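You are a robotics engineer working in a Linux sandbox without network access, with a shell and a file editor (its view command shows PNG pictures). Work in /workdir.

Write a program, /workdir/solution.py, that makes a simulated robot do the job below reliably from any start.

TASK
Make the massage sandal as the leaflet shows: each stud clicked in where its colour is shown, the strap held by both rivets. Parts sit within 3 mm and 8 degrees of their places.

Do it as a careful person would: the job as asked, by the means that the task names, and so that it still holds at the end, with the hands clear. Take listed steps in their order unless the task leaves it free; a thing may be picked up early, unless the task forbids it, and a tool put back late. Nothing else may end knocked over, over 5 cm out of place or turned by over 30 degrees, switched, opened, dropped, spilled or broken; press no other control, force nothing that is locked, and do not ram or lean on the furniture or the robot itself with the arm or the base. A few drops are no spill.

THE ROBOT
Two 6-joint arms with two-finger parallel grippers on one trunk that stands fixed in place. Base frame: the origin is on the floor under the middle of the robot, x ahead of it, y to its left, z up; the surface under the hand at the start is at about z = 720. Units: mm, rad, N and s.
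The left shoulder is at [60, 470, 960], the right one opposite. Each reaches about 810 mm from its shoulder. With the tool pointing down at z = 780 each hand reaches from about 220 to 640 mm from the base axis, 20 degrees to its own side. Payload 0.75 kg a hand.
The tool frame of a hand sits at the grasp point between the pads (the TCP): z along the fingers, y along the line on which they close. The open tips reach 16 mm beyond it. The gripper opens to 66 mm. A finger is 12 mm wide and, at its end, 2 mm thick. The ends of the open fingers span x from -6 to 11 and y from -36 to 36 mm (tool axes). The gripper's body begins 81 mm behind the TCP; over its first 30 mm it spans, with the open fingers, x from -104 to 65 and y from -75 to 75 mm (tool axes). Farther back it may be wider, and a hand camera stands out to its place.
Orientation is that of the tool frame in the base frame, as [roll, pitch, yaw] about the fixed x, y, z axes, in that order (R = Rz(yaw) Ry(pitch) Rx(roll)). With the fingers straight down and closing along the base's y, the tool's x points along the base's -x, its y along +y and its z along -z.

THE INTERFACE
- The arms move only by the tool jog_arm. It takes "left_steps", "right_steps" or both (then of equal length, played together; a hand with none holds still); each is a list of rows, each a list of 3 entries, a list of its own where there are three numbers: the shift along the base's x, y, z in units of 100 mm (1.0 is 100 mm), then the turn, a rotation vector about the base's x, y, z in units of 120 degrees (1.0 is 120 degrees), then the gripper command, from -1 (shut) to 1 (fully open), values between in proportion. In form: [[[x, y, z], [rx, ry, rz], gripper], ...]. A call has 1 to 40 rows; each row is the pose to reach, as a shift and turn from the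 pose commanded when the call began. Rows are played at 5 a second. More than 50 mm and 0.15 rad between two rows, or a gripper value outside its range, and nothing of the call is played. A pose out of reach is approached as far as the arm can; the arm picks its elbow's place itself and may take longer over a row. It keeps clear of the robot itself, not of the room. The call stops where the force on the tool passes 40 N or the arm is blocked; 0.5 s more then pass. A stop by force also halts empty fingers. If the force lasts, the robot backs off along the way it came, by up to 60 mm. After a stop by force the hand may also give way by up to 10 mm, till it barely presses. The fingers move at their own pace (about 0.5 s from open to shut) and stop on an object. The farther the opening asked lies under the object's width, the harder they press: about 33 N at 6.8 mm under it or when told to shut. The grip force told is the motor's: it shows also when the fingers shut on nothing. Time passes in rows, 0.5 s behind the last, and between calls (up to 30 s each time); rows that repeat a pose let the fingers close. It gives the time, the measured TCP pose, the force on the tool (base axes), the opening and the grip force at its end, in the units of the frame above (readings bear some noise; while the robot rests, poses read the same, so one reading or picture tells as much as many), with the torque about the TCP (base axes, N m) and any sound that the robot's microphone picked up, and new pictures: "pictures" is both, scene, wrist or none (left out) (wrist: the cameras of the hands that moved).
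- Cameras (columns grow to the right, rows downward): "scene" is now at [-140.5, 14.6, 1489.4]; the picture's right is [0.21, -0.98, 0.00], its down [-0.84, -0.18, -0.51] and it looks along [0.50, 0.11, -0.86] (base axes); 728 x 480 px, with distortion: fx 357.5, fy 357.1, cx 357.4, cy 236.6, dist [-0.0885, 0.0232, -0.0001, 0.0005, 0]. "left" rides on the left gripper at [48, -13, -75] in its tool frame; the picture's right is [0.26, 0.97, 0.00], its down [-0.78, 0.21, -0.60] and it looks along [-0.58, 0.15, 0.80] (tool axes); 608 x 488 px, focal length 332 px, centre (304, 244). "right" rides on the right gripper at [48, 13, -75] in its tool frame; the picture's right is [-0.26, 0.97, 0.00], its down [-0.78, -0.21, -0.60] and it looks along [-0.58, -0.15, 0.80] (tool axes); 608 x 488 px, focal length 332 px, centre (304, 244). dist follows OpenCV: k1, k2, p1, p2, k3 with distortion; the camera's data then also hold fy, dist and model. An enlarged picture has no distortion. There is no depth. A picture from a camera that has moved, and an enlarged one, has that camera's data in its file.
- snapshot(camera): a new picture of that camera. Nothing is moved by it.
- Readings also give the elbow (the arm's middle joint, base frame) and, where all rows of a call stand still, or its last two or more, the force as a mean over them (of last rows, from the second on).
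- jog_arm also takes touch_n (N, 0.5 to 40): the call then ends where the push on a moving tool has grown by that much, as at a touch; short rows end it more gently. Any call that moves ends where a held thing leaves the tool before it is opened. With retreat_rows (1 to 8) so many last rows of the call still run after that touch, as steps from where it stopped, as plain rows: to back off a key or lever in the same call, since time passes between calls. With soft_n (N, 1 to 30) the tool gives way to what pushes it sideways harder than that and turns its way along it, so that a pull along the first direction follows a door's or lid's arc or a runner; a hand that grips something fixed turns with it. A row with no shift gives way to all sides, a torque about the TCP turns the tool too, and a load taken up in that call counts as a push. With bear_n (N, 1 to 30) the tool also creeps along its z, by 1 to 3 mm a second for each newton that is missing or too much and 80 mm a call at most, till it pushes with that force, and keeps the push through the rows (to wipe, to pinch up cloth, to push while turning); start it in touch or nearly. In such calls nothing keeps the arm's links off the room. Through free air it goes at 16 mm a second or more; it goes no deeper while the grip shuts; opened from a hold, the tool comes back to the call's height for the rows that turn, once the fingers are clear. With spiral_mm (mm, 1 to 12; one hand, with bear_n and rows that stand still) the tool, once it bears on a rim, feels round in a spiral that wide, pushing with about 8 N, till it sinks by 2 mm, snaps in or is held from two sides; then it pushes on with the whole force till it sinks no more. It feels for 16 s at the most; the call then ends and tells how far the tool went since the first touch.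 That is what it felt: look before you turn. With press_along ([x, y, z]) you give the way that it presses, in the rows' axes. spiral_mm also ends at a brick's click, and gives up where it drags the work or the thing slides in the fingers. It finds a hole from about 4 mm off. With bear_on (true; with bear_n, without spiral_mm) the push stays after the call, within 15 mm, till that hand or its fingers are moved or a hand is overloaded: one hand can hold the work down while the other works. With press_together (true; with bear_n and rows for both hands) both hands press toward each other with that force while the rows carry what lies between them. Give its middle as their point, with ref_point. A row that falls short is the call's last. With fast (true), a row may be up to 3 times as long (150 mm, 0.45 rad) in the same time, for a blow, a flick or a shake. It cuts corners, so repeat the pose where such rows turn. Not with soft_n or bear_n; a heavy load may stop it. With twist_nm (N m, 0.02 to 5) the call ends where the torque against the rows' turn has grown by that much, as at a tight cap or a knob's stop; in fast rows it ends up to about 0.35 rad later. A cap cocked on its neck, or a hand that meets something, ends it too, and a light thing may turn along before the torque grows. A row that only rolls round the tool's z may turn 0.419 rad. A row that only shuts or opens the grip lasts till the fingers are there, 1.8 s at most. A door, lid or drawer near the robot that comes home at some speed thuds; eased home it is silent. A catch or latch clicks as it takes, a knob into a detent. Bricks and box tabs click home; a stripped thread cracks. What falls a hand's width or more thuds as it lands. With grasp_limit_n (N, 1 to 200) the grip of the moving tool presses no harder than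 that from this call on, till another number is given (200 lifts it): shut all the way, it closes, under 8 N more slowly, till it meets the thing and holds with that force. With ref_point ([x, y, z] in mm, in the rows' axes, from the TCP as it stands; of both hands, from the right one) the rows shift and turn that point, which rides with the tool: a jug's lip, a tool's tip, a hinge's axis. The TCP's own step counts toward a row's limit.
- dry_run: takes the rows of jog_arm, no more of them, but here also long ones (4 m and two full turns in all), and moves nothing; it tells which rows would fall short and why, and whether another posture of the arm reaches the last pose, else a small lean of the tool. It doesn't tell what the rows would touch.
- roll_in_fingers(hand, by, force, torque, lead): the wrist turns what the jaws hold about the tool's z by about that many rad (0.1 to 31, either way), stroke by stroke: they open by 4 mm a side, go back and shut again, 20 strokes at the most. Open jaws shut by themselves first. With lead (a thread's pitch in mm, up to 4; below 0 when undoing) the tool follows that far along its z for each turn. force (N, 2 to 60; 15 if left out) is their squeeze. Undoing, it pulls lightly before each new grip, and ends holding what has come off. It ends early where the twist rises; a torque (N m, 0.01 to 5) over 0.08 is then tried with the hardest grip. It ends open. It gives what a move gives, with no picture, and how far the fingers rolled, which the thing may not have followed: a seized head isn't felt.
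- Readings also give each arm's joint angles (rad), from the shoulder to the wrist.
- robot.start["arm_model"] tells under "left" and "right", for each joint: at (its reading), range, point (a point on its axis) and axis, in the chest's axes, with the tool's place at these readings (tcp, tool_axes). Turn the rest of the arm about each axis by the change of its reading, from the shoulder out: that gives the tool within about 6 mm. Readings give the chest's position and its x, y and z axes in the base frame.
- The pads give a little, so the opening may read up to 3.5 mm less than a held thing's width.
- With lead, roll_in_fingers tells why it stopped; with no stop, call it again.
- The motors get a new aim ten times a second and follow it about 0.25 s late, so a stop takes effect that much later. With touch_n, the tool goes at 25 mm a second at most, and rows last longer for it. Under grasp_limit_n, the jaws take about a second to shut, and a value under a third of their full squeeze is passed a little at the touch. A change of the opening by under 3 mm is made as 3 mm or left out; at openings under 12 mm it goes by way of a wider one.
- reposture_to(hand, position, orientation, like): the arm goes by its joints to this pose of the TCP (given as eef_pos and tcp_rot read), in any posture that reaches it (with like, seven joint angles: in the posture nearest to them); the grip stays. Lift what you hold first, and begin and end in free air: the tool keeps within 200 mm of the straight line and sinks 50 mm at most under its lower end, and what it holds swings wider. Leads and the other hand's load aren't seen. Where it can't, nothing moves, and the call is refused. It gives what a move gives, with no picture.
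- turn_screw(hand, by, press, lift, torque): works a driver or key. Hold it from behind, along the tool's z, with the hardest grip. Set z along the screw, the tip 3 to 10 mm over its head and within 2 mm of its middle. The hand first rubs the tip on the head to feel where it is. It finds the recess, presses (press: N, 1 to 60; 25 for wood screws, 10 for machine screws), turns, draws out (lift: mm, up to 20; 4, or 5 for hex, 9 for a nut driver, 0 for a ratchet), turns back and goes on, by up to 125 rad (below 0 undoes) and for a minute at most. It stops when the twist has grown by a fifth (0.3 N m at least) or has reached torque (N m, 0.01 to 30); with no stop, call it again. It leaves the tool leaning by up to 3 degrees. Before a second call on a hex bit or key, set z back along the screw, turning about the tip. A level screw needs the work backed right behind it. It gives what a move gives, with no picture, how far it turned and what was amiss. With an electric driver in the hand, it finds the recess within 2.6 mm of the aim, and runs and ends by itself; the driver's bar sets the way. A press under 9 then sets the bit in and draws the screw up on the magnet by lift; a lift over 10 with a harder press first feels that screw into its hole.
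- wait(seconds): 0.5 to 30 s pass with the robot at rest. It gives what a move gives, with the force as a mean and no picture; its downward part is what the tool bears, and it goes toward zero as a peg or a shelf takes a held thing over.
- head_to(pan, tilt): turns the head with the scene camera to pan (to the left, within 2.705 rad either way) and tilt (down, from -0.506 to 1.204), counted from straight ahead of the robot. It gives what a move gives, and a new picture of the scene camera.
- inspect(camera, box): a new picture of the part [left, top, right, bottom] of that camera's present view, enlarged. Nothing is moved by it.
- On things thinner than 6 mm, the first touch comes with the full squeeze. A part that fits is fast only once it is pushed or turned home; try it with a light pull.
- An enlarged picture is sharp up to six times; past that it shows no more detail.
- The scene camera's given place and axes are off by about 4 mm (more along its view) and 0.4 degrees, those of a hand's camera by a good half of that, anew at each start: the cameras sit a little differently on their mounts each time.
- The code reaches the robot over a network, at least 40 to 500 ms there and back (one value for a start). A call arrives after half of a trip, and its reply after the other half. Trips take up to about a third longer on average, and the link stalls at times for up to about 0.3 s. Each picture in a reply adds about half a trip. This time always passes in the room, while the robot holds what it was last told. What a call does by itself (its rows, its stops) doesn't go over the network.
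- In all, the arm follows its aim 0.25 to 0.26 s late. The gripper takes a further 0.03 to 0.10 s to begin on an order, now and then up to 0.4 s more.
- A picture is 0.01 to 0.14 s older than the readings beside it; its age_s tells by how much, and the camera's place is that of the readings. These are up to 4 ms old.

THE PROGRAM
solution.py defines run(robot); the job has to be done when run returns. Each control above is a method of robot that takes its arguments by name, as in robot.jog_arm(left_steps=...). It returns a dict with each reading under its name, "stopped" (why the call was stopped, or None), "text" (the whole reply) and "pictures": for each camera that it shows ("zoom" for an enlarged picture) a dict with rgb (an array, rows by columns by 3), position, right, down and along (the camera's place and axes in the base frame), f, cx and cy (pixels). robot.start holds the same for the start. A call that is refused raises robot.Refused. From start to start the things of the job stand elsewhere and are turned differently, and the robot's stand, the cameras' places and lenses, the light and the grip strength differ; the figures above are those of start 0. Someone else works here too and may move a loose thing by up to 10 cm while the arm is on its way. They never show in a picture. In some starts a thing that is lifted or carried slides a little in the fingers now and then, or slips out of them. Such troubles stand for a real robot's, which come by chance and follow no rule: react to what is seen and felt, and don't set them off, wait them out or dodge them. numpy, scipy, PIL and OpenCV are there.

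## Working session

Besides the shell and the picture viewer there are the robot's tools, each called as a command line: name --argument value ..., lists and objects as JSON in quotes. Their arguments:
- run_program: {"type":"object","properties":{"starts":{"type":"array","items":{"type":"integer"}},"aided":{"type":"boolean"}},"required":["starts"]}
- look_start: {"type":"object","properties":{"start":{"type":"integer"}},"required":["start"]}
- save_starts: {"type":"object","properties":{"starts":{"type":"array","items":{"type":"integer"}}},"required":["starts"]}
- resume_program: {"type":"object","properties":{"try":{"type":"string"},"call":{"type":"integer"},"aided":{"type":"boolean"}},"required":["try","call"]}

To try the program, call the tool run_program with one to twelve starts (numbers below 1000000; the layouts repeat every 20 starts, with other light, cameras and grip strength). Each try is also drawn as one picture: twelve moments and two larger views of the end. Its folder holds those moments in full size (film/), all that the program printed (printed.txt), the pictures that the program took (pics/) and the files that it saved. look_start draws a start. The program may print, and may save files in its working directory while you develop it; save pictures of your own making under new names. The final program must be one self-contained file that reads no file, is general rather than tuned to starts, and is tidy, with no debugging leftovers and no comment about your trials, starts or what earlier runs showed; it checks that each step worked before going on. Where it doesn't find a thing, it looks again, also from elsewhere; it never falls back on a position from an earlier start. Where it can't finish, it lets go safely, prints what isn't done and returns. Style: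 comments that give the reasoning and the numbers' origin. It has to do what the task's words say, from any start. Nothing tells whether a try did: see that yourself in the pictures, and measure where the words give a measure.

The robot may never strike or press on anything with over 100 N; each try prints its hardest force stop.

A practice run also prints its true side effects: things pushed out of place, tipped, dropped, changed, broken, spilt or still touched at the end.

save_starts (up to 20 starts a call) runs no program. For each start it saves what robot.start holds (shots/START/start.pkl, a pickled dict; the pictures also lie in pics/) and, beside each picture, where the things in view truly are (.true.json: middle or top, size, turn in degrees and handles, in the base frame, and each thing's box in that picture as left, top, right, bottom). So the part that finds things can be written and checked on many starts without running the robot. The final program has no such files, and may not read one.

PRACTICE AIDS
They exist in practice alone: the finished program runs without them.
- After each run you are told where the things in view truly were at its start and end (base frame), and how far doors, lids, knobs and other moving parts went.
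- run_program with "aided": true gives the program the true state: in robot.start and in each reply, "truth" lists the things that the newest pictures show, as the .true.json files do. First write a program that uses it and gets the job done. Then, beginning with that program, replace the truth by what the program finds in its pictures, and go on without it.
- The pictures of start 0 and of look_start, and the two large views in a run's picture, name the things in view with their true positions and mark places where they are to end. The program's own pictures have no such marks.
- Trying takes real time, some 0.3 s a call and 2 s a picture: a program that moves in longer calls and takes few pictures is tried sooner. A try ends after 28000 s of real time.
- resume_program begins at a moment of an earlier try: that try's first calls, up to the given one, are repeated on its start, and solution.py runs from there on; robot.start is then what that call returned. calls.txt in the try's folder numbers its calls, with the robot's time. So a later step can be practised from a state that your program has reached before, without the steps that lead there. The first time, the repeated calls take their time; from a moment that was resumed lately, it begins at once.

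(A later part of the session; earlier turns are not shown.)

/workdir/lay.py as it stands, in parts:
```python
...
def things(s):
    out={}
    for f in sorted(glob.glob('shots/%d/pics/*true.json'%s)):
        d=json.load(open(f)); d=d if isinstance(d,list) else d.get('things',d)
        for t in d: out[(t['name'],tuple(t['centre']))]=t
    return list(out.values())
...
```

```bash
cd /workdir; cat src/e_plan.py
```

```text
# ---------------------------------------------------------------- planning
@functools.lru_cache(None)
def hand_points(side, opening):
    """Points on the hand's lower surface in the tool frame, and their distance from the tips."""
    points = []
    for z in (16.5, 12, 6, 0, -8, -16, -25, -35, -45, -58, -70):
        low, high, thick = finger_section(z)
        ys = opening / 2 + np.linspace(0, thick, int(thick / 10) + 2)
        points.append(box(np.linspace(low, high, int((high - low) / 12) + 2), np.r_[ys, -ys], (z,)))
    points += [box(np.linspace(-20, 27, 4), np.linspace(-75, 75, 11), (-81,)),              # the rail
               box((35, 50, 65), np.linspace(-18, 18, 4) - 13 * side, (-81, -95, -110)),    # the camera
               box((-104, -85, -65, -45), (-21, -7, 7, 21), (-94,)),                        # its counterpart
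               box((-113,), (-21, -7, 7, 21), (-120,))]
    points = np.concatenate(points)
    return points, norm((points - TIP)[:, ::2])


class Ground:
    """What the hand must keep clear of: the chart of heights, grown sideways by margins."""

    MARGINS = (2, 4, 8, 16)

    def __init__(self, heights):
        self.heights = heights
        self.charts = np.array([cv2.dilate(heights, cv2.getStructuringElement(cv2.MORPH_ELLIPSE, (m + 1, m + 1)))
                                for m in self.MARGINS])

    def gap(self, points, margin=3):
        return points[..., 2] - self.charts[(margin, *Chart.index(points))]

    def room(self, arm, position, axes, opening):
        """0 if the hand would touch, 1 if it is tight, 2 if there is room to spare.

        The hand may truly be turned by 3 degrees, so the margin grows by 0.05 mm per mm."""
        points, far = hand_points(arm.side, round(opening))
        points, margin = position + points @ axes.T, (far > 20).astype(int) + (far > 60)
        if np.any(self.gap(points, margin) < 0.05 * far - 1.8):
            return 0
        return 1 if np.any(self.gap(points, margin + 1) < 0.085 * far - 2.2) else 2

    def cost(self, arm, position, axes, opening, height=45):
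        """How awkward it is to come down to this pose from that height."""
        slack = arm.slack(position, axes)
        if slack > 0:
            slack = min(slack, arm.slack(position + UP * height, axes))
        room = slack > 0 and self.room(arm, position, axes, opening)
        return 5 * max(0, 1 - slack / 0.35) ** 2 + (room == 1) * 2.0 if room else np.inf

    def hover(self, arm, position, axes, opening):
        """How high over a pose the hand is safe before its camera has told where it truly is."""
        points = position + hand_points(arm.side, round(opening))[0] @ axes.T
        return max(45.0, 14 - self.gap(points).min())


def hold_angle(axes, axis):
    """The angle from the fingers to the stem, above 0 toward the camera's side."""
    return np.arctan2(axes[:, 0] @ axis, axes[:, 2] @ axis)


def hold_point(angle):
    """Where in the tool frame the head's underside should be at this hold angle."""
    axis = np.array([np.sin(angle), 0, np.cos(angle)])
    if abs(angle) > 1.0:        # only to lay it down anew: the head's middle 3.5 mm within the pads
        return TIP - UP * 3.5 + axis * Shape.wall / 2
    # The pads cover the head's side, but end 2.8 mm short of its underside, so that
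    # they are clear of the sole when the stud is home.
    share = np.clip(angle / 0.87, -1, 1)
    return TIP + [TIP_HALF * share, 0, 0] + axis * (2.8 + TIP_HALF * (1 - abs(share)) * abs(axis[0]))


def open_for(shape):
    return 2 * shape.radius + 13


AZIMUTHS = np.radians(np.arange(0, 360, 15))
# The hand's body touches the table beyond about -42 and 54 degrees. A stud that lies
# flat is thus picked at one end of this range and set in at the other.
TILTS = np.radians([-40, -30, -20, -10, 0, 10, 20, 30, 40, 50])
HOLD_RANGE = np.radians([-44, 56])


class Planner:
    """Chooses arms, grasps, holes and places by trying all and adding up their awkwardness."""

    def __init__(self, world, arms, without=()):
        self.world, self.arms = world, arms
        self.ground = Ground(world.heights(without))
        self.known = {}

    def grasps(self, part, tilts=TILTS):
        """All ways to grip a part: cost, arm and tool axes."""
        azimuths = AZIMUTHS if abs(part.axis[2]) > 0.95 else azimuth_of(part.axis) + np.array([0, np.pi])
        for arm in self.arms:
            if norm((part.centre - arm.shoulder)[:2]) < 760:
                for azimuth, tilt in itertools.product(azimuths, tilts):
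                    axes = lean(azimuth, tilt)
                    position = part.centre - axes @ hold_point(hold_angle(axes, part.axis))
                    cost = self.ground.cost(arm, position, axes, open_for(part.shape))
                    if cost < np.inf:
                        yield cost + 0.3 * abs(tilt), arm, axes

    def setting(self, arm, kind, angle):
        """The best way to set in a stud that is held at this angle: cost, hole and azimuth."""
        key = arm.name, kind, round(angle, 2)
            world, best = self.world, (np.inf, None, None)
            for k in world.open_holes(kind) if HOLD_RANGE[0] < angle < HOLD_RANGE[1] else ():
                seat = world.on_sole(world.seat(k))
                own, other = (norm((seat - arm.shoulder * (1, s, 1))[:2]) for s in (1, -1))
                # Far holes come first, while no stud stands before them; each arm keeps to
                # its end; and past 15 degrees the camera sees the stem under the head.
                extra = (0.01 * (world.sole[0][0] + 120 - seat[0]) + 0.003 * (own - other + 400)
                         + 2 * max(0, 0.3 - angle) + 3 * max(0, angle - 0.7))
                if within(world.on_board(rectangle(*np.outer(BOARD_HALF, (-1, 1)))), seat) < 0:
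                    extra += 6      # pressing here would tip the sole over the board's edge
                for azimuth in AZIMUTHS:
                    axes = lean(azimuth, angle)
                    cost = self.ground.cost(arm, seat - axes @ hold_point(angle), axes, 2 * SHAPES[kind].radius + 7)
                    best = min(best, (cost + extra, k, azimuth), key=lambda b: b[0])
            self.known[key] = best

    def direct(self, part, tilts=TILTS):
        """The best grasp after which the part can be set in at once: cost, arm and tool axes."""
        return min(((cost + self.setting(arm, part.kind, hold_angle(axes, part.axis))[0], arm, axes)
                    for cost, arm, axes in self.grasps(part, tilts)), key=lambda g: g[0], default=(np.inf, None, None))

    def places(self, kind):
        """Free places on the board and ways to lie there that allow a direct grasp, best first."""
            found = []
            for local in box(np.arange(-100, 101, 25), np.arange(-275, 276, 25), (BOARD,)):
                spot = self.world.on_board(local)
                if self.ground.gap(spot + CIRCLE * 10).min() < -1:
                    continue
                for azimuth in AZIMUTHS[::2]:
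                    part = Part(kind, spot, -UP, BOARD).rest(heading(azimuth), BOARD)
                    cost = self.direct(part, TILTS[[0, -1]])[0]
                    if cost < np.inf:
                        # It may roll, so it should lie well inside the board's edges.
                        found.append((cost + max(0, 70 - (BOARD_HALF - np.abs(local[:2])).min()) / 30, part))
            self.known[kind] = sorted(found, key=lambda f: f[0])
        return self.known[kind]

    def laying(self, arm, kind, angle, start):
        """The best way to lay down a stud held at this angle: cost, place and tool axes."""
        best = (np.inf, None, None)
        flat = angle - np.sign(angle) * np.pi / 2       # the tilt at which it lies flat
        tilt = np.clip(flat, -0.6, 0.75)
        if abs(tilt - flat) < 0.5:                      # from there it falls onto its side
            for later, part in self.places(kind):
                if later > best[0]:
                    break
                axes = lean(azimuth_of(part.axis) + np.pi * (angle > 0), tilt)
                cost = self.ground.cost(arm, part.centre + UP * 2 - axes @ hold_point(angle), axes, open_for(part.shape))
                cost += later + 0.004 * norm(part.centre - start) + 4 * abs(tilt - flat)
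                best = min(best, (cost, part, axes), key=lambda b: b[0])
        return best

    def relay(self, part):
        """The best grasp after which the part can be laid down better: cost, arm and tool axes."""
        cheapest = {}
        for grasp in self.grasps(part):
            key = grasp[1], round(hold_angle(grasp[2], part.axis), 1)
            cheapest[key] = min(cheapest.get(key, grasp), grasp, key=lambda g: g[0])
        return min(((cost + self.laying(arm, part.kind, hold_angle(axes, part.axis), part.centre)[0], arm, axes)
                    for cost, arm, axes in cheapest.values()), key=lambda g: g[0], default=(np.inf, None, None))

    def viewpoint(self, point, distance, arms):
        """An arm and a pose whose camera looks nearly straight down on a point ahead of the fingers."""
        found = []
        for arm, azimuth, tilt in itertools.product(arms, AZIMUTHS[::2], np.radians([-30, -15, 0, 15, 30])):
            axes = lean(azimuth, tilt)
            position = point - axes[:, 2] * distance
            sight = point - position - axes @ arm.lens.origin
            cost = (self.ground.cost(arm, position, axes, 40, 0) + 3 * angle_between(sight, -UP)
                    + 0.2 * np.abs(arm.joints_for(position, axes) - arm.joints())[3:].max()
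                    + 0.004 * norm(point - arm.shoulder))
            found.append((cost, arm, position, axes))
        return min(found, key=lambda f: f[0])

    def route(self, arm, goal):
        """Joint angles up to the goal. Where the hand would come near things, the shoulder lifts it."""
        start = arm.joints()
        points = hand_points(arm.side, round(max(arm.opening, arm.read('grip_width'))))[0]
        if arm.kind:
            pieces = STRAP + STRAP_PEGS if arm.kind == 'strap' else SHAPES[arm.kind].pieces
            points = np.concatenate([points] + [piece.at(*arm.load)[::3] for piece in pieces])
        path = np.linspace(start, goal, int(np.abs((goal - start) * (20, 16, 12, 8, 8, 5)).max()) + 2)
        lifts = np.zeros(len(path))
        for k, q in enumerate(path):
            while lifts[k] < 0.8:
                position, axes = arm.forward(q - np.eye(6)[1] * lifts[k])
                if self.ground.gap(position - arm.offset + points @ axes.T).min() > (13 if k in (0, len(path) - 1) else 25):
                    break
                lifts[k] += 0.02
        numbers = np.arange(len(path))
        path[:, 1] -= (lifts - 0.025 * np.maximum(np.abs(numbers - numbers[:, None]) - 1, 0)).max(1)
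        return [*path, goal]


# The sole slides, and a stud spins in its hole. Pulled by a stud, the sole follows like a
# trailer; how readily it turns depends on the radius of gyration of its support (mm).
GYRATION = (60.0, 95.0)


def sole_cost(world, arms, places, yaws):
    """How badly the sole would lie at each of these poses."""
    holes = places[:, None] + np.exp(1j * yaws)[:, None] * (HOLES[:, 0] + 1j * HOLES[:, 1])
    near, far = np.sort([np.abs(holes - complex(*arm.shoulder[:2])) for arm in arms], 0)
    local = (holes - complex(*world.board[0][:2])) * np.exp(-1j * azimuth_of(world.board[1][:, 0]))
    # Pointing down, a hand reaches 585 mm from its shoulder; tilted, it reaches about 700.
    return ((np.maximum(near - 530, 0) ** 2).mean(1) / 30 ** 2 + np.maximum(near.max(1) - 585, 0) ** 2 / 25 ** 2
            + (np.maximum(far - 620, 0) ** 2).mean(1) / 70 ** 2
            + (np.maximum(np.abs(local.real) - BOARD_HALF[0] + 15, 0) ** 2).max(1) / 12 ** 2)


def plan_tow(world, arms, arm, k, axes, heights, guess=None):
    """Three pulls on the stud in hole k that bring the sole to a better pose: gain and pulls.

    Random pulls are played through with the trailer's law; the best breed the next round."""
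    random = np.random.default_rng(k)
    blocked = cv2.distanceTransform((heights > BOARD + 3).astype(np.uint8), cv2.DIST_L2, 3)
    free = cv2.distanceTransform((heights <= BOARD + 3).astype(np.uint8), cv2.DIST_L2, 3)
    trouble = np.maximum(14 - (free - blocked) * Chart.cell, 0) ** 2 / 100
    lever = complex(*HOLES[k, :2])
    edge = np.r_[SOLE_EDGE, (SOLE_EDGE + np.roll(SOLE_EDGE, 1, 0)) / 2] @ [1, 1j, 0] - lever
    wrist = -axes @ (hold_point(hold_angle(axes, -UP)) + UP * HAND) - arm.shoulder

    def outcome(pulls, gyration):
        pin = np.full(len(pulls), complex(*world.on_sole(HOLES[k])[:2]))
        yaw, worst = np.full(len(pulls), azimuth_of(world.sole[1][:, 0])), 0
        for step in np.repeat(pulls.T / 4, 4, 0):
            yaw = yaw + (np.conj(lever * np.exp(1j * yaw)) * step).imag / (gyration ** 2 + abs(lever) ** 2)
            pin = pin + step
            rim = pin[:, None] + edge * np.exp(1j * yaw)[:, None]
            reach = np.hypot(np.abs(pin + complex(*wrist[:2])), SOLE + wrist[2])
            worst = np.maximum(worst, trouble[Chart.index(np.dstack([rim.real, rim.imag]))].max(1)
                               + np.maximum(reach - 590, 0) ** 2 / 20)
        return sole_cost(world, arms, pin - lever * np.exp(1j * yaw), yaw) + 2 * worst + 0.003 * np.abs(pulls).sum(1)

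    best = np.zeros((1, 3), complex) if guess is None else np.array([guess, np.zeros(3)])
    for scatter, count in ((70, 900), (30, 400), (14, 300), (6, 200)):
        noise = random.normal(0, scatter, (count, 3, 2)) @ [1, 1j]
        pulls = np.r_[best, best[random.integers(len(best), size=count)] + noise * (random.random((count, 3)) < 0.7)]
        costs = np.mean([outcome(pulls, gyration) for gyration in GYRATION], 0)
        best = pulls[np.argsort(costs)[:12]]
    return outcome(np.zeros((1, 3), complex), GYRATION[0])[0] - costs.min(), best[0]
```

```bash
cd /workdir; cat mk.sh lib.py m.py exp/res.py; ls exp runs src_old
```

```text
#!/bin/bash
# usage: mk.sh extra.py ...   (dev build)
cd /workdir; cat $(ls src/[a-m]_*.py) src/z_dev.py "$@" > solution.py; python3 -m py_compile solution.py
import glob, json
from PIL import Image
exec(''.join(open(f).read() for f in sorted(glob.glob('/workdir/src/[a-m]_*.py'))))
import os
os.makedirs('/tmp/o',exist_ok=True)
exec(open('/workdir/src/z_dev.py').read().replace("'log.txt'","'/tmp/o/log.txt'").replace("'d%03d_","'/tmp/o/d%03d_"))
def mkview(rgb,f,centre,origin,axes):
    return View(dict(rgb=rgb,f=f,cx=centre[0]+.5,cy=centre[1]+.5,position=origin,right=axes[:,0],down=axes[:,1],along=axes[:,2]))
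def loadpic(f):
    d=json.load(open(f.replace('.png','.json'))); d['rgb']=np.array(Image.open(f).convert('RGB')); return d
def load(f): return View(loadpic(f))
import sys,glob,os
from mont import mont
# m.py run cols scale pattern...
d=sys.argv[1]
if d=='-': d=sorted(glob.glob('runs/*'))[-1]
elif not os.path.isdir(d): d=sorted(glob.glob('runs/*'+d+'*'))[-1]
fs=[]
for p in sys.argv[4:]:
    if p.isdigit(): p='d%03d_*.jpg'%int(p)
    if '-' in p and p.replace('-','').isdigit():
        a,b=map(int,p.split('-')); fs+=[f for k in range(a,b+1) for f in sorted(glob.glob(d+'/d%03d_*.jpg'%k))]
    else: fs+=sorted(glob.glob(d+'/'+p))
print(len(fs),d); mont(fs,'v/a.png',int(sys.argv[2]),float(sys.argv[3]))
def resumed(robot):
    link = Link(robot)
    link.last.setdefault('arm_model', {n: {'point': [0, [60., y, 0.]]} for n, y in (('left', 470), ('right', -470))})
    return link, Arm(link, 'left'), Arm(link, 'right')
Z = [(np.zeros(3), np.zeros(3))]
def jac(A, q):
    p, R = A.forward(q); J = []
    for d in np.eye(6) * 1e-5:
        p2, R2 = A.forward(q + d); J.append(np.r_[(p2 - p) / 1000, turn_vector(R2 @ R.T)] / 1e-5)
    return np.array(J).T
exp:
base0.py
cmd0.py
e1.py
e10.py
e11.py
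e12.py
e13.py
e14.py
e2.py
e3.py
e4.py
e5.py
e6.py
e7.py
e8.py
e9.py
eh.py
kin0.py
res.py

runs:
002_start1
003_start20
003_start22
003_start23
003_start24
003_start25
003_start26
003_start27
003_start28
003_start29
003_start30
004_start1
005_start1
006_start1
007_start1
008_start1
009_start1
010_start1
011_start1
011_start22
012_start1
013_start1
014_start1
015_start1
016_start1
017_start1
018_start1
019_start20
019_start25
019_start28
019_start35
019_start37
019_start39

src_old:
a_geom.py
b_vision.py
c_arm.py
z_dev.py
```

View /workdir/start0/pics/000_scene.png

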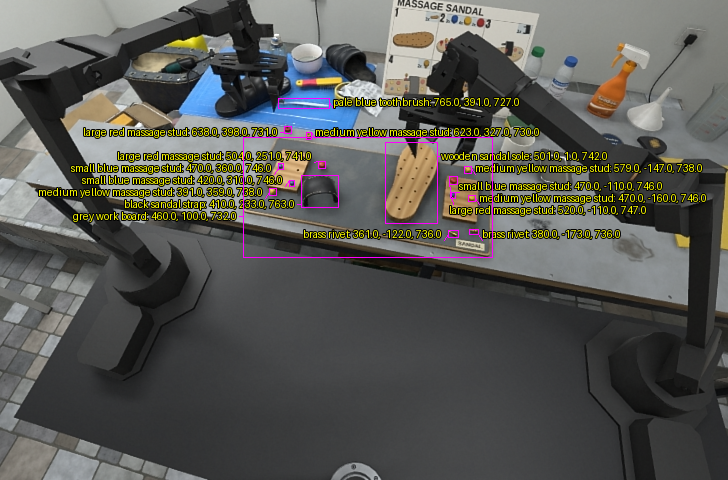

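```bash
cd /workdir; wc exp/*.py; cat exp/e8.py | head -150
```

```text
   32   106  1656 exp/base0.py
   20    52   956 exp/cmd0.py
   14    38   643 exp/e1.py
   25   241  1747 exp/e10.py
   17   155  1160 exp/e11.py
   22   226  1407 exp/e12.py
   21   166  1253 exp/e13.py
    7    43   396 exp/e14.py
   18    63  1216 exp/e2.py
   20    53   877 exp/e3.py
   29    60  1314 exp/e4.py
   72   741  4340 exp/e5.py
   50   488  2879 exp/e6.py
   16   124   866 exp/e7.py
   24   199  1533 exp/e8.py
   61   621  3705 exp/e9.py
   21   183  1167 exp/eh.py
   42   116  2119 exp/kin0.py
   10    64   450 exp/res.py
  521  3739 29684 total
def run(robot):
    link = Link(robot); L, A = Arm(link, 'left'), Arm(link, 'right')
    log('calib', A.calibrate(A.look()), A.mount, L.calibrate(L.look()), L.mount)
    L.line(np.array([300., 500, 1000]))
    out = []
    def shot(arm, kind, c, az, tilt):
        R = lean(az, tilt); want = np.array([-5, 0, 42.])
        arm.line(arm.pose()[0] + UP * 50)
        arm.follow([arm.inverse(c - R @ want + UP * 50, R)]); arm.line(c - R @ want, R, pictures='wrist')
        v = arm.look(); sc = v.scale(want)
        B = min(find_blobs(v, kind, sc), key=lambda b: norm(b.middle - v.project(want)))
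        p = v.origin + v.ray(B.middle) * v.f / sc
        z = arm.look_at(p, 40); dump(kind, z)
        out.append((kind, c, arm.pose(), z.rgb.astype(np.uint8), z.f, z.centre, z.origin, z.axes))
    for kind, c in [('red', (540, -210, 740)), ('yellow', (517, -245, 738)), ('brass', (335, -180, 736)), ('brass', (310, -242, 736)), ('blue', (420, -210, 746))]:
        for az, tilt in [(3.5, -.45), (2.2, -.45), (1.2, 0.3)]:
            try: shot(A, kind, np.array(c, float), az, tilt)
            except Exception as e: log(kind, az, repr(e))
    A.line(A.pose()[0] + UP * 100)
    for kind, c in [('blue', (384, 155, 736)), ('red', (488, 319, 741)), ('red', (420, 210, 747)), ('yellow', (370, 260, 746))]:
        for az, tilt in [(-3.5, -.45), (-2.2, -.45), (-1.3, 0.5)]:
            try: shot(L, kind, np.array(c, float), az, tilt)
            except Exception as e: log(kind, az, repr(e))
    pickle.dump(out, open('shots.pkl', 'wb'))
```

```bash
cd /workdir; cat exp/e14.py; cat lay.py; python3 -c "
from lay import *
for s in (0,1,2,3):
    print(s, [(t['name'][:9], [round(x) for x in t['centre']], round(t['yaw']), round(t['tilt'])) for t in things(s)])
" 2>&1 | cut -c1-1200
```

```text
def run(robot):
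    link = Link(robot); L, A = Arm(link, 'left'), Arm(link, 'right')
    for arm in (L, A): arm.line(arm.pose()[0] + UP * 10); arm.follow([arm.inverse(np.array([230., 640 * arm.side, 1000]), lean(arm.side * .8, 0))])
    w = World(link); w.aim_head()
    json.dump(link.last['truth'], open('truth.json', 'w'))
    try: w.survey()
    except Exception: log(traceback.format_exc())
import json,glob,numpy as np
def things(s):
    out={}
    for f in sorted(glob.glob('shots/%d/pics/*true.json'%s)):
        d=json.load(open(f)); d=d if isinstance(d,list) else d.get('things',d)
        for t in d: out[(t['name'],tuple(t['centre']))]=t
    return list(out.values())
if __name__=='__main__':
    import matplotlib; matplotlib.use('Agg')
0 [('wooden sa', [501, 1, 742], -9, 0), ('black san', [410, 233, 763], -158, 0), ('large red', [504, 251, 741], -87, 0), ('medium ye', [391, 359, 738], -119, 90), ('small blu', [470, -110, 746], -90, 0), ('large red', [520, -110, 747], -90, 0), ('medium ye', [623, 327, 730], -3, 180), ('small blu', [420, 310, 746], -90, 0), ('medium ye', [579, -147, 738], -137, 90), ('large red', [638, 398, 731], 86, 180), ('medium ye', [470, -160, 746], -90, 0), ('small blu', [470, 360, 746], -90, 0), ('brass riv', [361, -122, 736], 69, 90), ('brass riv', [380, -173, 736], 88, 90), ('grey work', [460, 100, 732], -90, 0), ('pale blue', [765, 391, 727], 95, 0)]
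1 [('wooden sa', [472, 0, 742], -90, 0), ('black san', [339, 54, 763], -18, 0), ('large red', [420, 210, 747], -90, 0), ('medium ye', [370, 260, 746], -90, 0), ('small blu', [420, -210, 746], -90, 0), ('large red', [540, -210, 740], 88, 90), ('medium ye', [537, 178, 738], -80, 90), ('small blu', [384, 155, 736], 49, 90), ('medium ye', [517, -245, 738], -35, 90), ('large red', [488, 319, 741], 81, 0), ('medium ye', [434, -305, 738], 5, 90), ('small blu', [420, 260, 746], -90, 0), ('brass riv', [335, -180, 736], 5, 90), ('brass riv', [310, -242, 736], 19, 90), ('grey work', [410, 0, 732], -90, 0)]
2 [('wooden sa', [471, 10, 742], -91, 0), ('black san', [308, 48, 763], -58, 0), ('large red', [397, 186, 741], -123, 0), ('medium ye', [336, 274, 738], -139, 90), ('small blu', [415, -199, 746], -91, 0), ('large red', [508, -199, 741], 17, 0), ('medium ye', [472, 220, 746], -91, 0), ('small blu', [322, 181, 736], 172, 90), ('medium ye', [563, -219, 730], 25, 180), ('large red', [538, 252, 741], -135, 0), ('medium ye', [404, -288, 738], -125, 90), ('small blu', [435, 317, 736], -63, 90), ('brass riv', [365, -198, 743], -91, 0), ('brass riv', [334, -216, 736], 134, 90), ('grey work', [409, 11, 732], -91, 0)]
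3 [('wooden sa', [539, -217, 742], -59, 0), ('black san', [311, -166, 763], 83, 0), ('large red', [395, -26, 741], 108, 0), ('medium ye', [329, 35, 738], -56, 90), ('small blu', [420, -410, 746], -90, 0), ('large red', [470, -410, 747], -90, 0), ('medium ye', [470, 10, 746], -90, 0), ('small blu', [297, -29, 736], 19, 90), ('medium ye', [509, -469, 738], 0, 90), ('large red', [437, 189, 730], 61, 90), ('medium ye', [420, -460, 746], -90, 0), ('small blu', [392, 107, 736], -88, 90), ('brass riv', [311, -443, 736], -60, 90), ('brass riv', [315, -477, 736], 53, 90), ('grey work', [410, -200, 732], -90, 0), ('cream bru', [610, -570, 768], -90, 0)]
```

```bash
cd /workdir; cat exp/e9.py; cat exp/e10.py; ls runs/002_start1 runs/002_start1/pics | head -40; ls v | head -50
```

```text
def held(A, kind, c, a, tag='held', width=50):
    sh = SHAPES[kind]; v = A.look_at(c + a * 5, width); hid = A.fingers(v, (-A.side,))
    c, a, g = trace_stud(v, sh, c, a, hid, extra=lambda c, a: [c[1] / 0.7, a[1] / 0.03])
    sp = find_holes(v, 161)
    dump(tag, v, hulls=hid + [s[:2] + CIRCLE * s[2] for s in sp]); log(tag, c, a, np.array(g), 'theta', np.degrees(np.arctan2(a[0], a[2])))
    return c, a, v, sp
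def pick(A, kind, c, a, t):
    sh = SHAPES[kind]
    R = lean(np.arctan2(-a[1], -a[0]), t); at = R.T @ a
    want = TIP + [TIP_HALF, 0, 0] + at * 0.3
    A.grip = 2 * (2 * sh.radius + 16) / 66 - 1
    A.follow([A.inverse(c - R @ want + UP * 110, R)]); state(A, 'above')
    A.line(c - R @ want + UP * 45, R, pictures='wrist'); state(A, 'h45')
    for hgt in (18, 5, 0, None):
        if hgt == 18: A.look()
        P, Rn = A.pose(); ct, at_ = Rn.T @ (c - P), Rn.T @ a
        if hgt == 18: ct, at_ = see_stud(A, kind, ct, at_, 60)
        v = A.look_at(ct, 45); ct, at_, g = trace_stud(v, sh, ct, at_, A.fingers(v), reaches=(3, 1.5, .8, .4, .3)); dump('t', v)
        c = P + Rn @ ct; a = Rn @ at_; log('world', c, a, np.array(g), 'diff', Rn @ (ct - want))
        if hgt is None: break
        if hgt == 18: R = lean(np.arctan2(-a[1], -a[0]), t)
        T = c - R @ want + UP * hgt
        A.line(T, R, pace=10); state(A, 'h%d' % hgt); log('err', A.pose()[0] - T, A.lead * 1000)
    A.set_opening(0); state(A, 'shut')
    A.line(A.pose()[0] + UP * 80); state(A, 'lift')
    return held(A, kind, ct * [1, 0, 1], at_)[:2]
def put(A, kind, ct, at_, sp, sR, k, az):
    sh = SHAPES[kind]; link = A.link; true_axes = sR
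    R = lean(az, np.arctan2(at_[0], at_[2])); tip = ct + at_ * sh.stem
    T = sp + sR @ HOLES[k] - R @ tip
    A.follow([A.inverse(T + UP * 100, R)]); A.line(T + UP * 40, R, pictures='wrist'); state(A, 'hover')
    spread = np.array([8, 8, 8, .06, .06, .06])
    def look():
        nonlocal ct, at_, sp, sR, spread
        p, ax, seen = see_sole(A, sp, sR, spread, 'sole'); P, Rn = A.pose()
        sp, sR = P + Rn @ p, Rn @ ax; spread = np.array([1.5, 1.5, 1.5, .02, .02, .02])
        ct, at_, v, spots = held(A, kind, ct, at_); tip = ct + at_ * sh.stem
        H = p + ax @ HOLES[k]; y = hole_images(v, H[None], HOLE_RADII[:1], ax[:, 2])[0]
        if len(spots):
            s = min(spots, key=lambda s: norm(s[:2] - y[:2])); log('   hole px', y, s)
        true = true_axes @ ax.T
        log('   tip off', true @ (tip - H), 'axis', true @ at_, truth(link, kind, sp + sR @ HOLES[k]), truth(link, 'sole', sp))
        return P, Rn, true, H, tip
    for hgt in (15, 5, 2, -2, -5, -8, -11):
        P, Rn, true, H, tip = look()
        fix = turn_onto(true @ at_, -UP) if hgt > 3 else np.eye(3); R = fix @ Rn
        T = P + true @ H + UP * hgt - fix @ true @ tip
        A.line(T, R, pictures='wrist', pace=5); state(A, 'h%d' % hgt); log('err', A.pose()[0] - T, A.lead * 1000)
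        if hgt < 0 and A.read('force')[2] > 9: break
    look()
    for k2 in range(5):
        A.jog([(-UP * 3, np.zeros(3))] * 3, pictures='wrist'); state(A, 'push'); look()
        if 'click' in link.last['text'] or link.last['stopped']: break
    A.set_opening(2 * sh.radius + 10); state(A, 'open')
    A.line(A.pose()[0] + UP * 70, pictures='both'); state(A, 'up'); log(truth(link, kind, sp + sR @ HOLES[k]))
def run(robot):
    link = Link(robot); L, A = Arm(link, 'left'), Arm(link, 'right')
    log('calib', A.calibrate(A.look()), A.mount, L.calibrate(L.look()), L.mount)
    L.line(np.array([300., 500, 1000]))
    ct, at_ = pick(A, 'red', np.array([542., -210, 740]), unit([1, -.06, 0]), np.radians(-38))
    put(A, 'red', ct, at_, np.array([472., 0, 754]), rz(-np.pi / 2), 7, 1.5)
def run(robot):
    link, L, A = resumed(robot); A.mount = np.array([2.56, -1.53, -1.54]); A.grip = -1.0
    state(A, 'start'); H = np.array([498., -81, 754])
    for n, rows in ((3, 3), (3, 3), (3, 3), (3, 5)):
        A.jog(Z * rows, bear_n=n, press_along=[0, 0, -1]); state(A, 'bear%d' % n)
    A.set_opening(26, pictures='wrist'); state(A, 'open'); log(truth(link, 'red', H), truth(link, 'sole', H))
    A.lead = A.band * [0, 1, 0, 0, 0, 0]
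    A.line(A.pose()[0] + UP * 6); state(A, 'up')
    A.line(np.array([494.0, -87.3, 777.0]), pictures='wrist'); state(A, 'down'); log(truth(link, 'red', H), truth(link, 'sole', H))
    A.set_opening(0, pictures='wrist'); state(A, 'shut')
    A.look(); held(A, 'red', np.array([10.2, -.4, 16.8]), unit([.79, 0, .61]))
    q0 = A.inverse(*A.pose()); J = jac(A, q0); aim = q0.copy(); kp = np.array([100, 65, 227, 20, 60, 20.])
    for n in (5, 10, 15, 20, 25, 30, 0):
        new = q0 + J.T @ [0, 0, -n, 0, 0, 0] / kp
        p0, a0 = A.forward(aim); rows = []
        m = 3 if n else 12
        for k in range(1, m + 1):
            p1, a1 = A.forward(aim + (new - aim) * k / m); rows.append((p1 - p0, turn_vector(a1 @ a0.T)))
        aim = new; A.jog(rows + rows[-1:] * 2, pictures='wrist'); state(A, 'press%d' % n); log(truth(link, 'red', H), truth(link, 'sole', H))
        log('    e', (aim - A.inverse(*A.pose())) * 1000, 'tau', -J.T @ np.r_[A.read('force'), A.read('torque')])
        if link.last['stopped']: break
    log(link.last.keys())
    A.line(A.pose()[0] + UP * 3, pictures='wrist'); state(A, 'pull'); log(truth(link, 'red', H), truth(link, 'sole', H))
    A.set_opening(30); state(A, 'open')
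    A.line(A.pose()[0] + UP * 20, pictures='both'); state(A, 'up'); log(truth(link, 'red', H))
runs/002_start1:
calls.txt
film
film.png
pics
printed.txt
solution.py

runs/002_start1/pics:
000_left.json
000_left.png
000_right.json
000_right.png
000_scene.json
000_scene.png
006_scene.json
006_scene.png
007_zoom.json
007_zoom.png
008_zoom.json
008_zoom.png
009_zoom.json
009_zoom.png
010_zoom.json
010_zoom.png
011_zoom.json
011_zoom.png
012_zoom.json
012_zoom.png
013_zoom.json
013_zoom.png
014_zoom.json
014_zoom.png
015_zoom.json
015_zoom.png
016_zoom.json
016_zoom.png
a.png
b.png
lay.png
```

```bash
cd /workdir; cat runs/002_start1/solution.py | head -30; cat runs/002_start1/calls.txt; python3 -c "
from PIL import Image
for k in range(7,17):
    print(k, Image.open('runs/002_start1/pics/%03d_zoom.png'%k).size)
"
```

```text
import numpy as np, cv2
def run(robot):
    s=robot.start
    # move arms aside
    def go(hand,p):
        r=robot.wait(seconds=0.5)
        cur=np.array(r[hand+'_eef_pos']); d=np.array(p)-cur
        n=int(np.ceil(np.linalg.norm(d)/40))
        rows=[[list(d*(i+1)/n/100),[0,0,0],1] for i in range(n)]
        r=robot.jog_arm(**{hand+'_steps':rows},pictures='none')
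        print(r['text'])
        return r
    go('left',[350,500,1000]); go('right',[350,-450,1000])
    r=robot.head_to(pan=0.0,tilt=0.75)
    print(r['text'])
    p=r['pictures']['scene']
    def box(P,w,h):
        v=np.array(P)-p['position']; z=v@p['along']
        u=p['cx']+p['f']*(v@p['right'])/z; vv=p['cy']+p['f']*(v@p['down'])/z
        return [int(u-w/2),int(vv-h/2),int(u+w/2),int(vv+h/2)]
    T={t['name']:t['centre'] for t in s['truth']} if isinstance(s['truth'],list) else None
    print(s['truth'])
    by=T['grey work board'][1]; bx=T['grey work board'][0]
    r=robot.inspect(camera='scene',box=box([bx+400,by-100,870],220,160)); print(r['text'], {k:v for k,v in r['pictures']['zoom'].items() if k!='rgb'}, r['pictures']['zoom']['rgb'].shape)
    for dx in (-35,35):
      for dz in (-25,25):
        b=box([bx+400,by-100,870],100,70)
        r=robot.inspect(camera='scene',box=[b[0]+dx,b[1]+dz,b[2]+dx,b[3]+dz]); print(r['pictures']['zoom']['rgb'].shape)
    r=robot.inspect(camera='scene',box=box([bx,by,730],300,200))
    r=robot.inspect(camera='scene',box=box(T['wooden sandal sole'],120,80))
1 1.2 s wait
2 3.2 s jog_arm
3 4.4 s wait
4 7.2 s jog_arm
5 8.7 s head_to
6 9.1 s inspect
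7 9.5 s inspect
8 10.0 s inspect
9 10.4 s inspect
10 10.8 s inspect
11 11.2 s inspect
12 11.7 s inspect
13 12.1 s inspect
14 12.5 s inspect
15 12.9 s inspect
7 (728, 479)
8 (728, 479)
9 (728, 479)
10 (728, 479)
11 (728, 479)
12 (728, 479)
13 (728, 479)
14 (728, 479)
15 (728, 479)
16 (728, 479)
```

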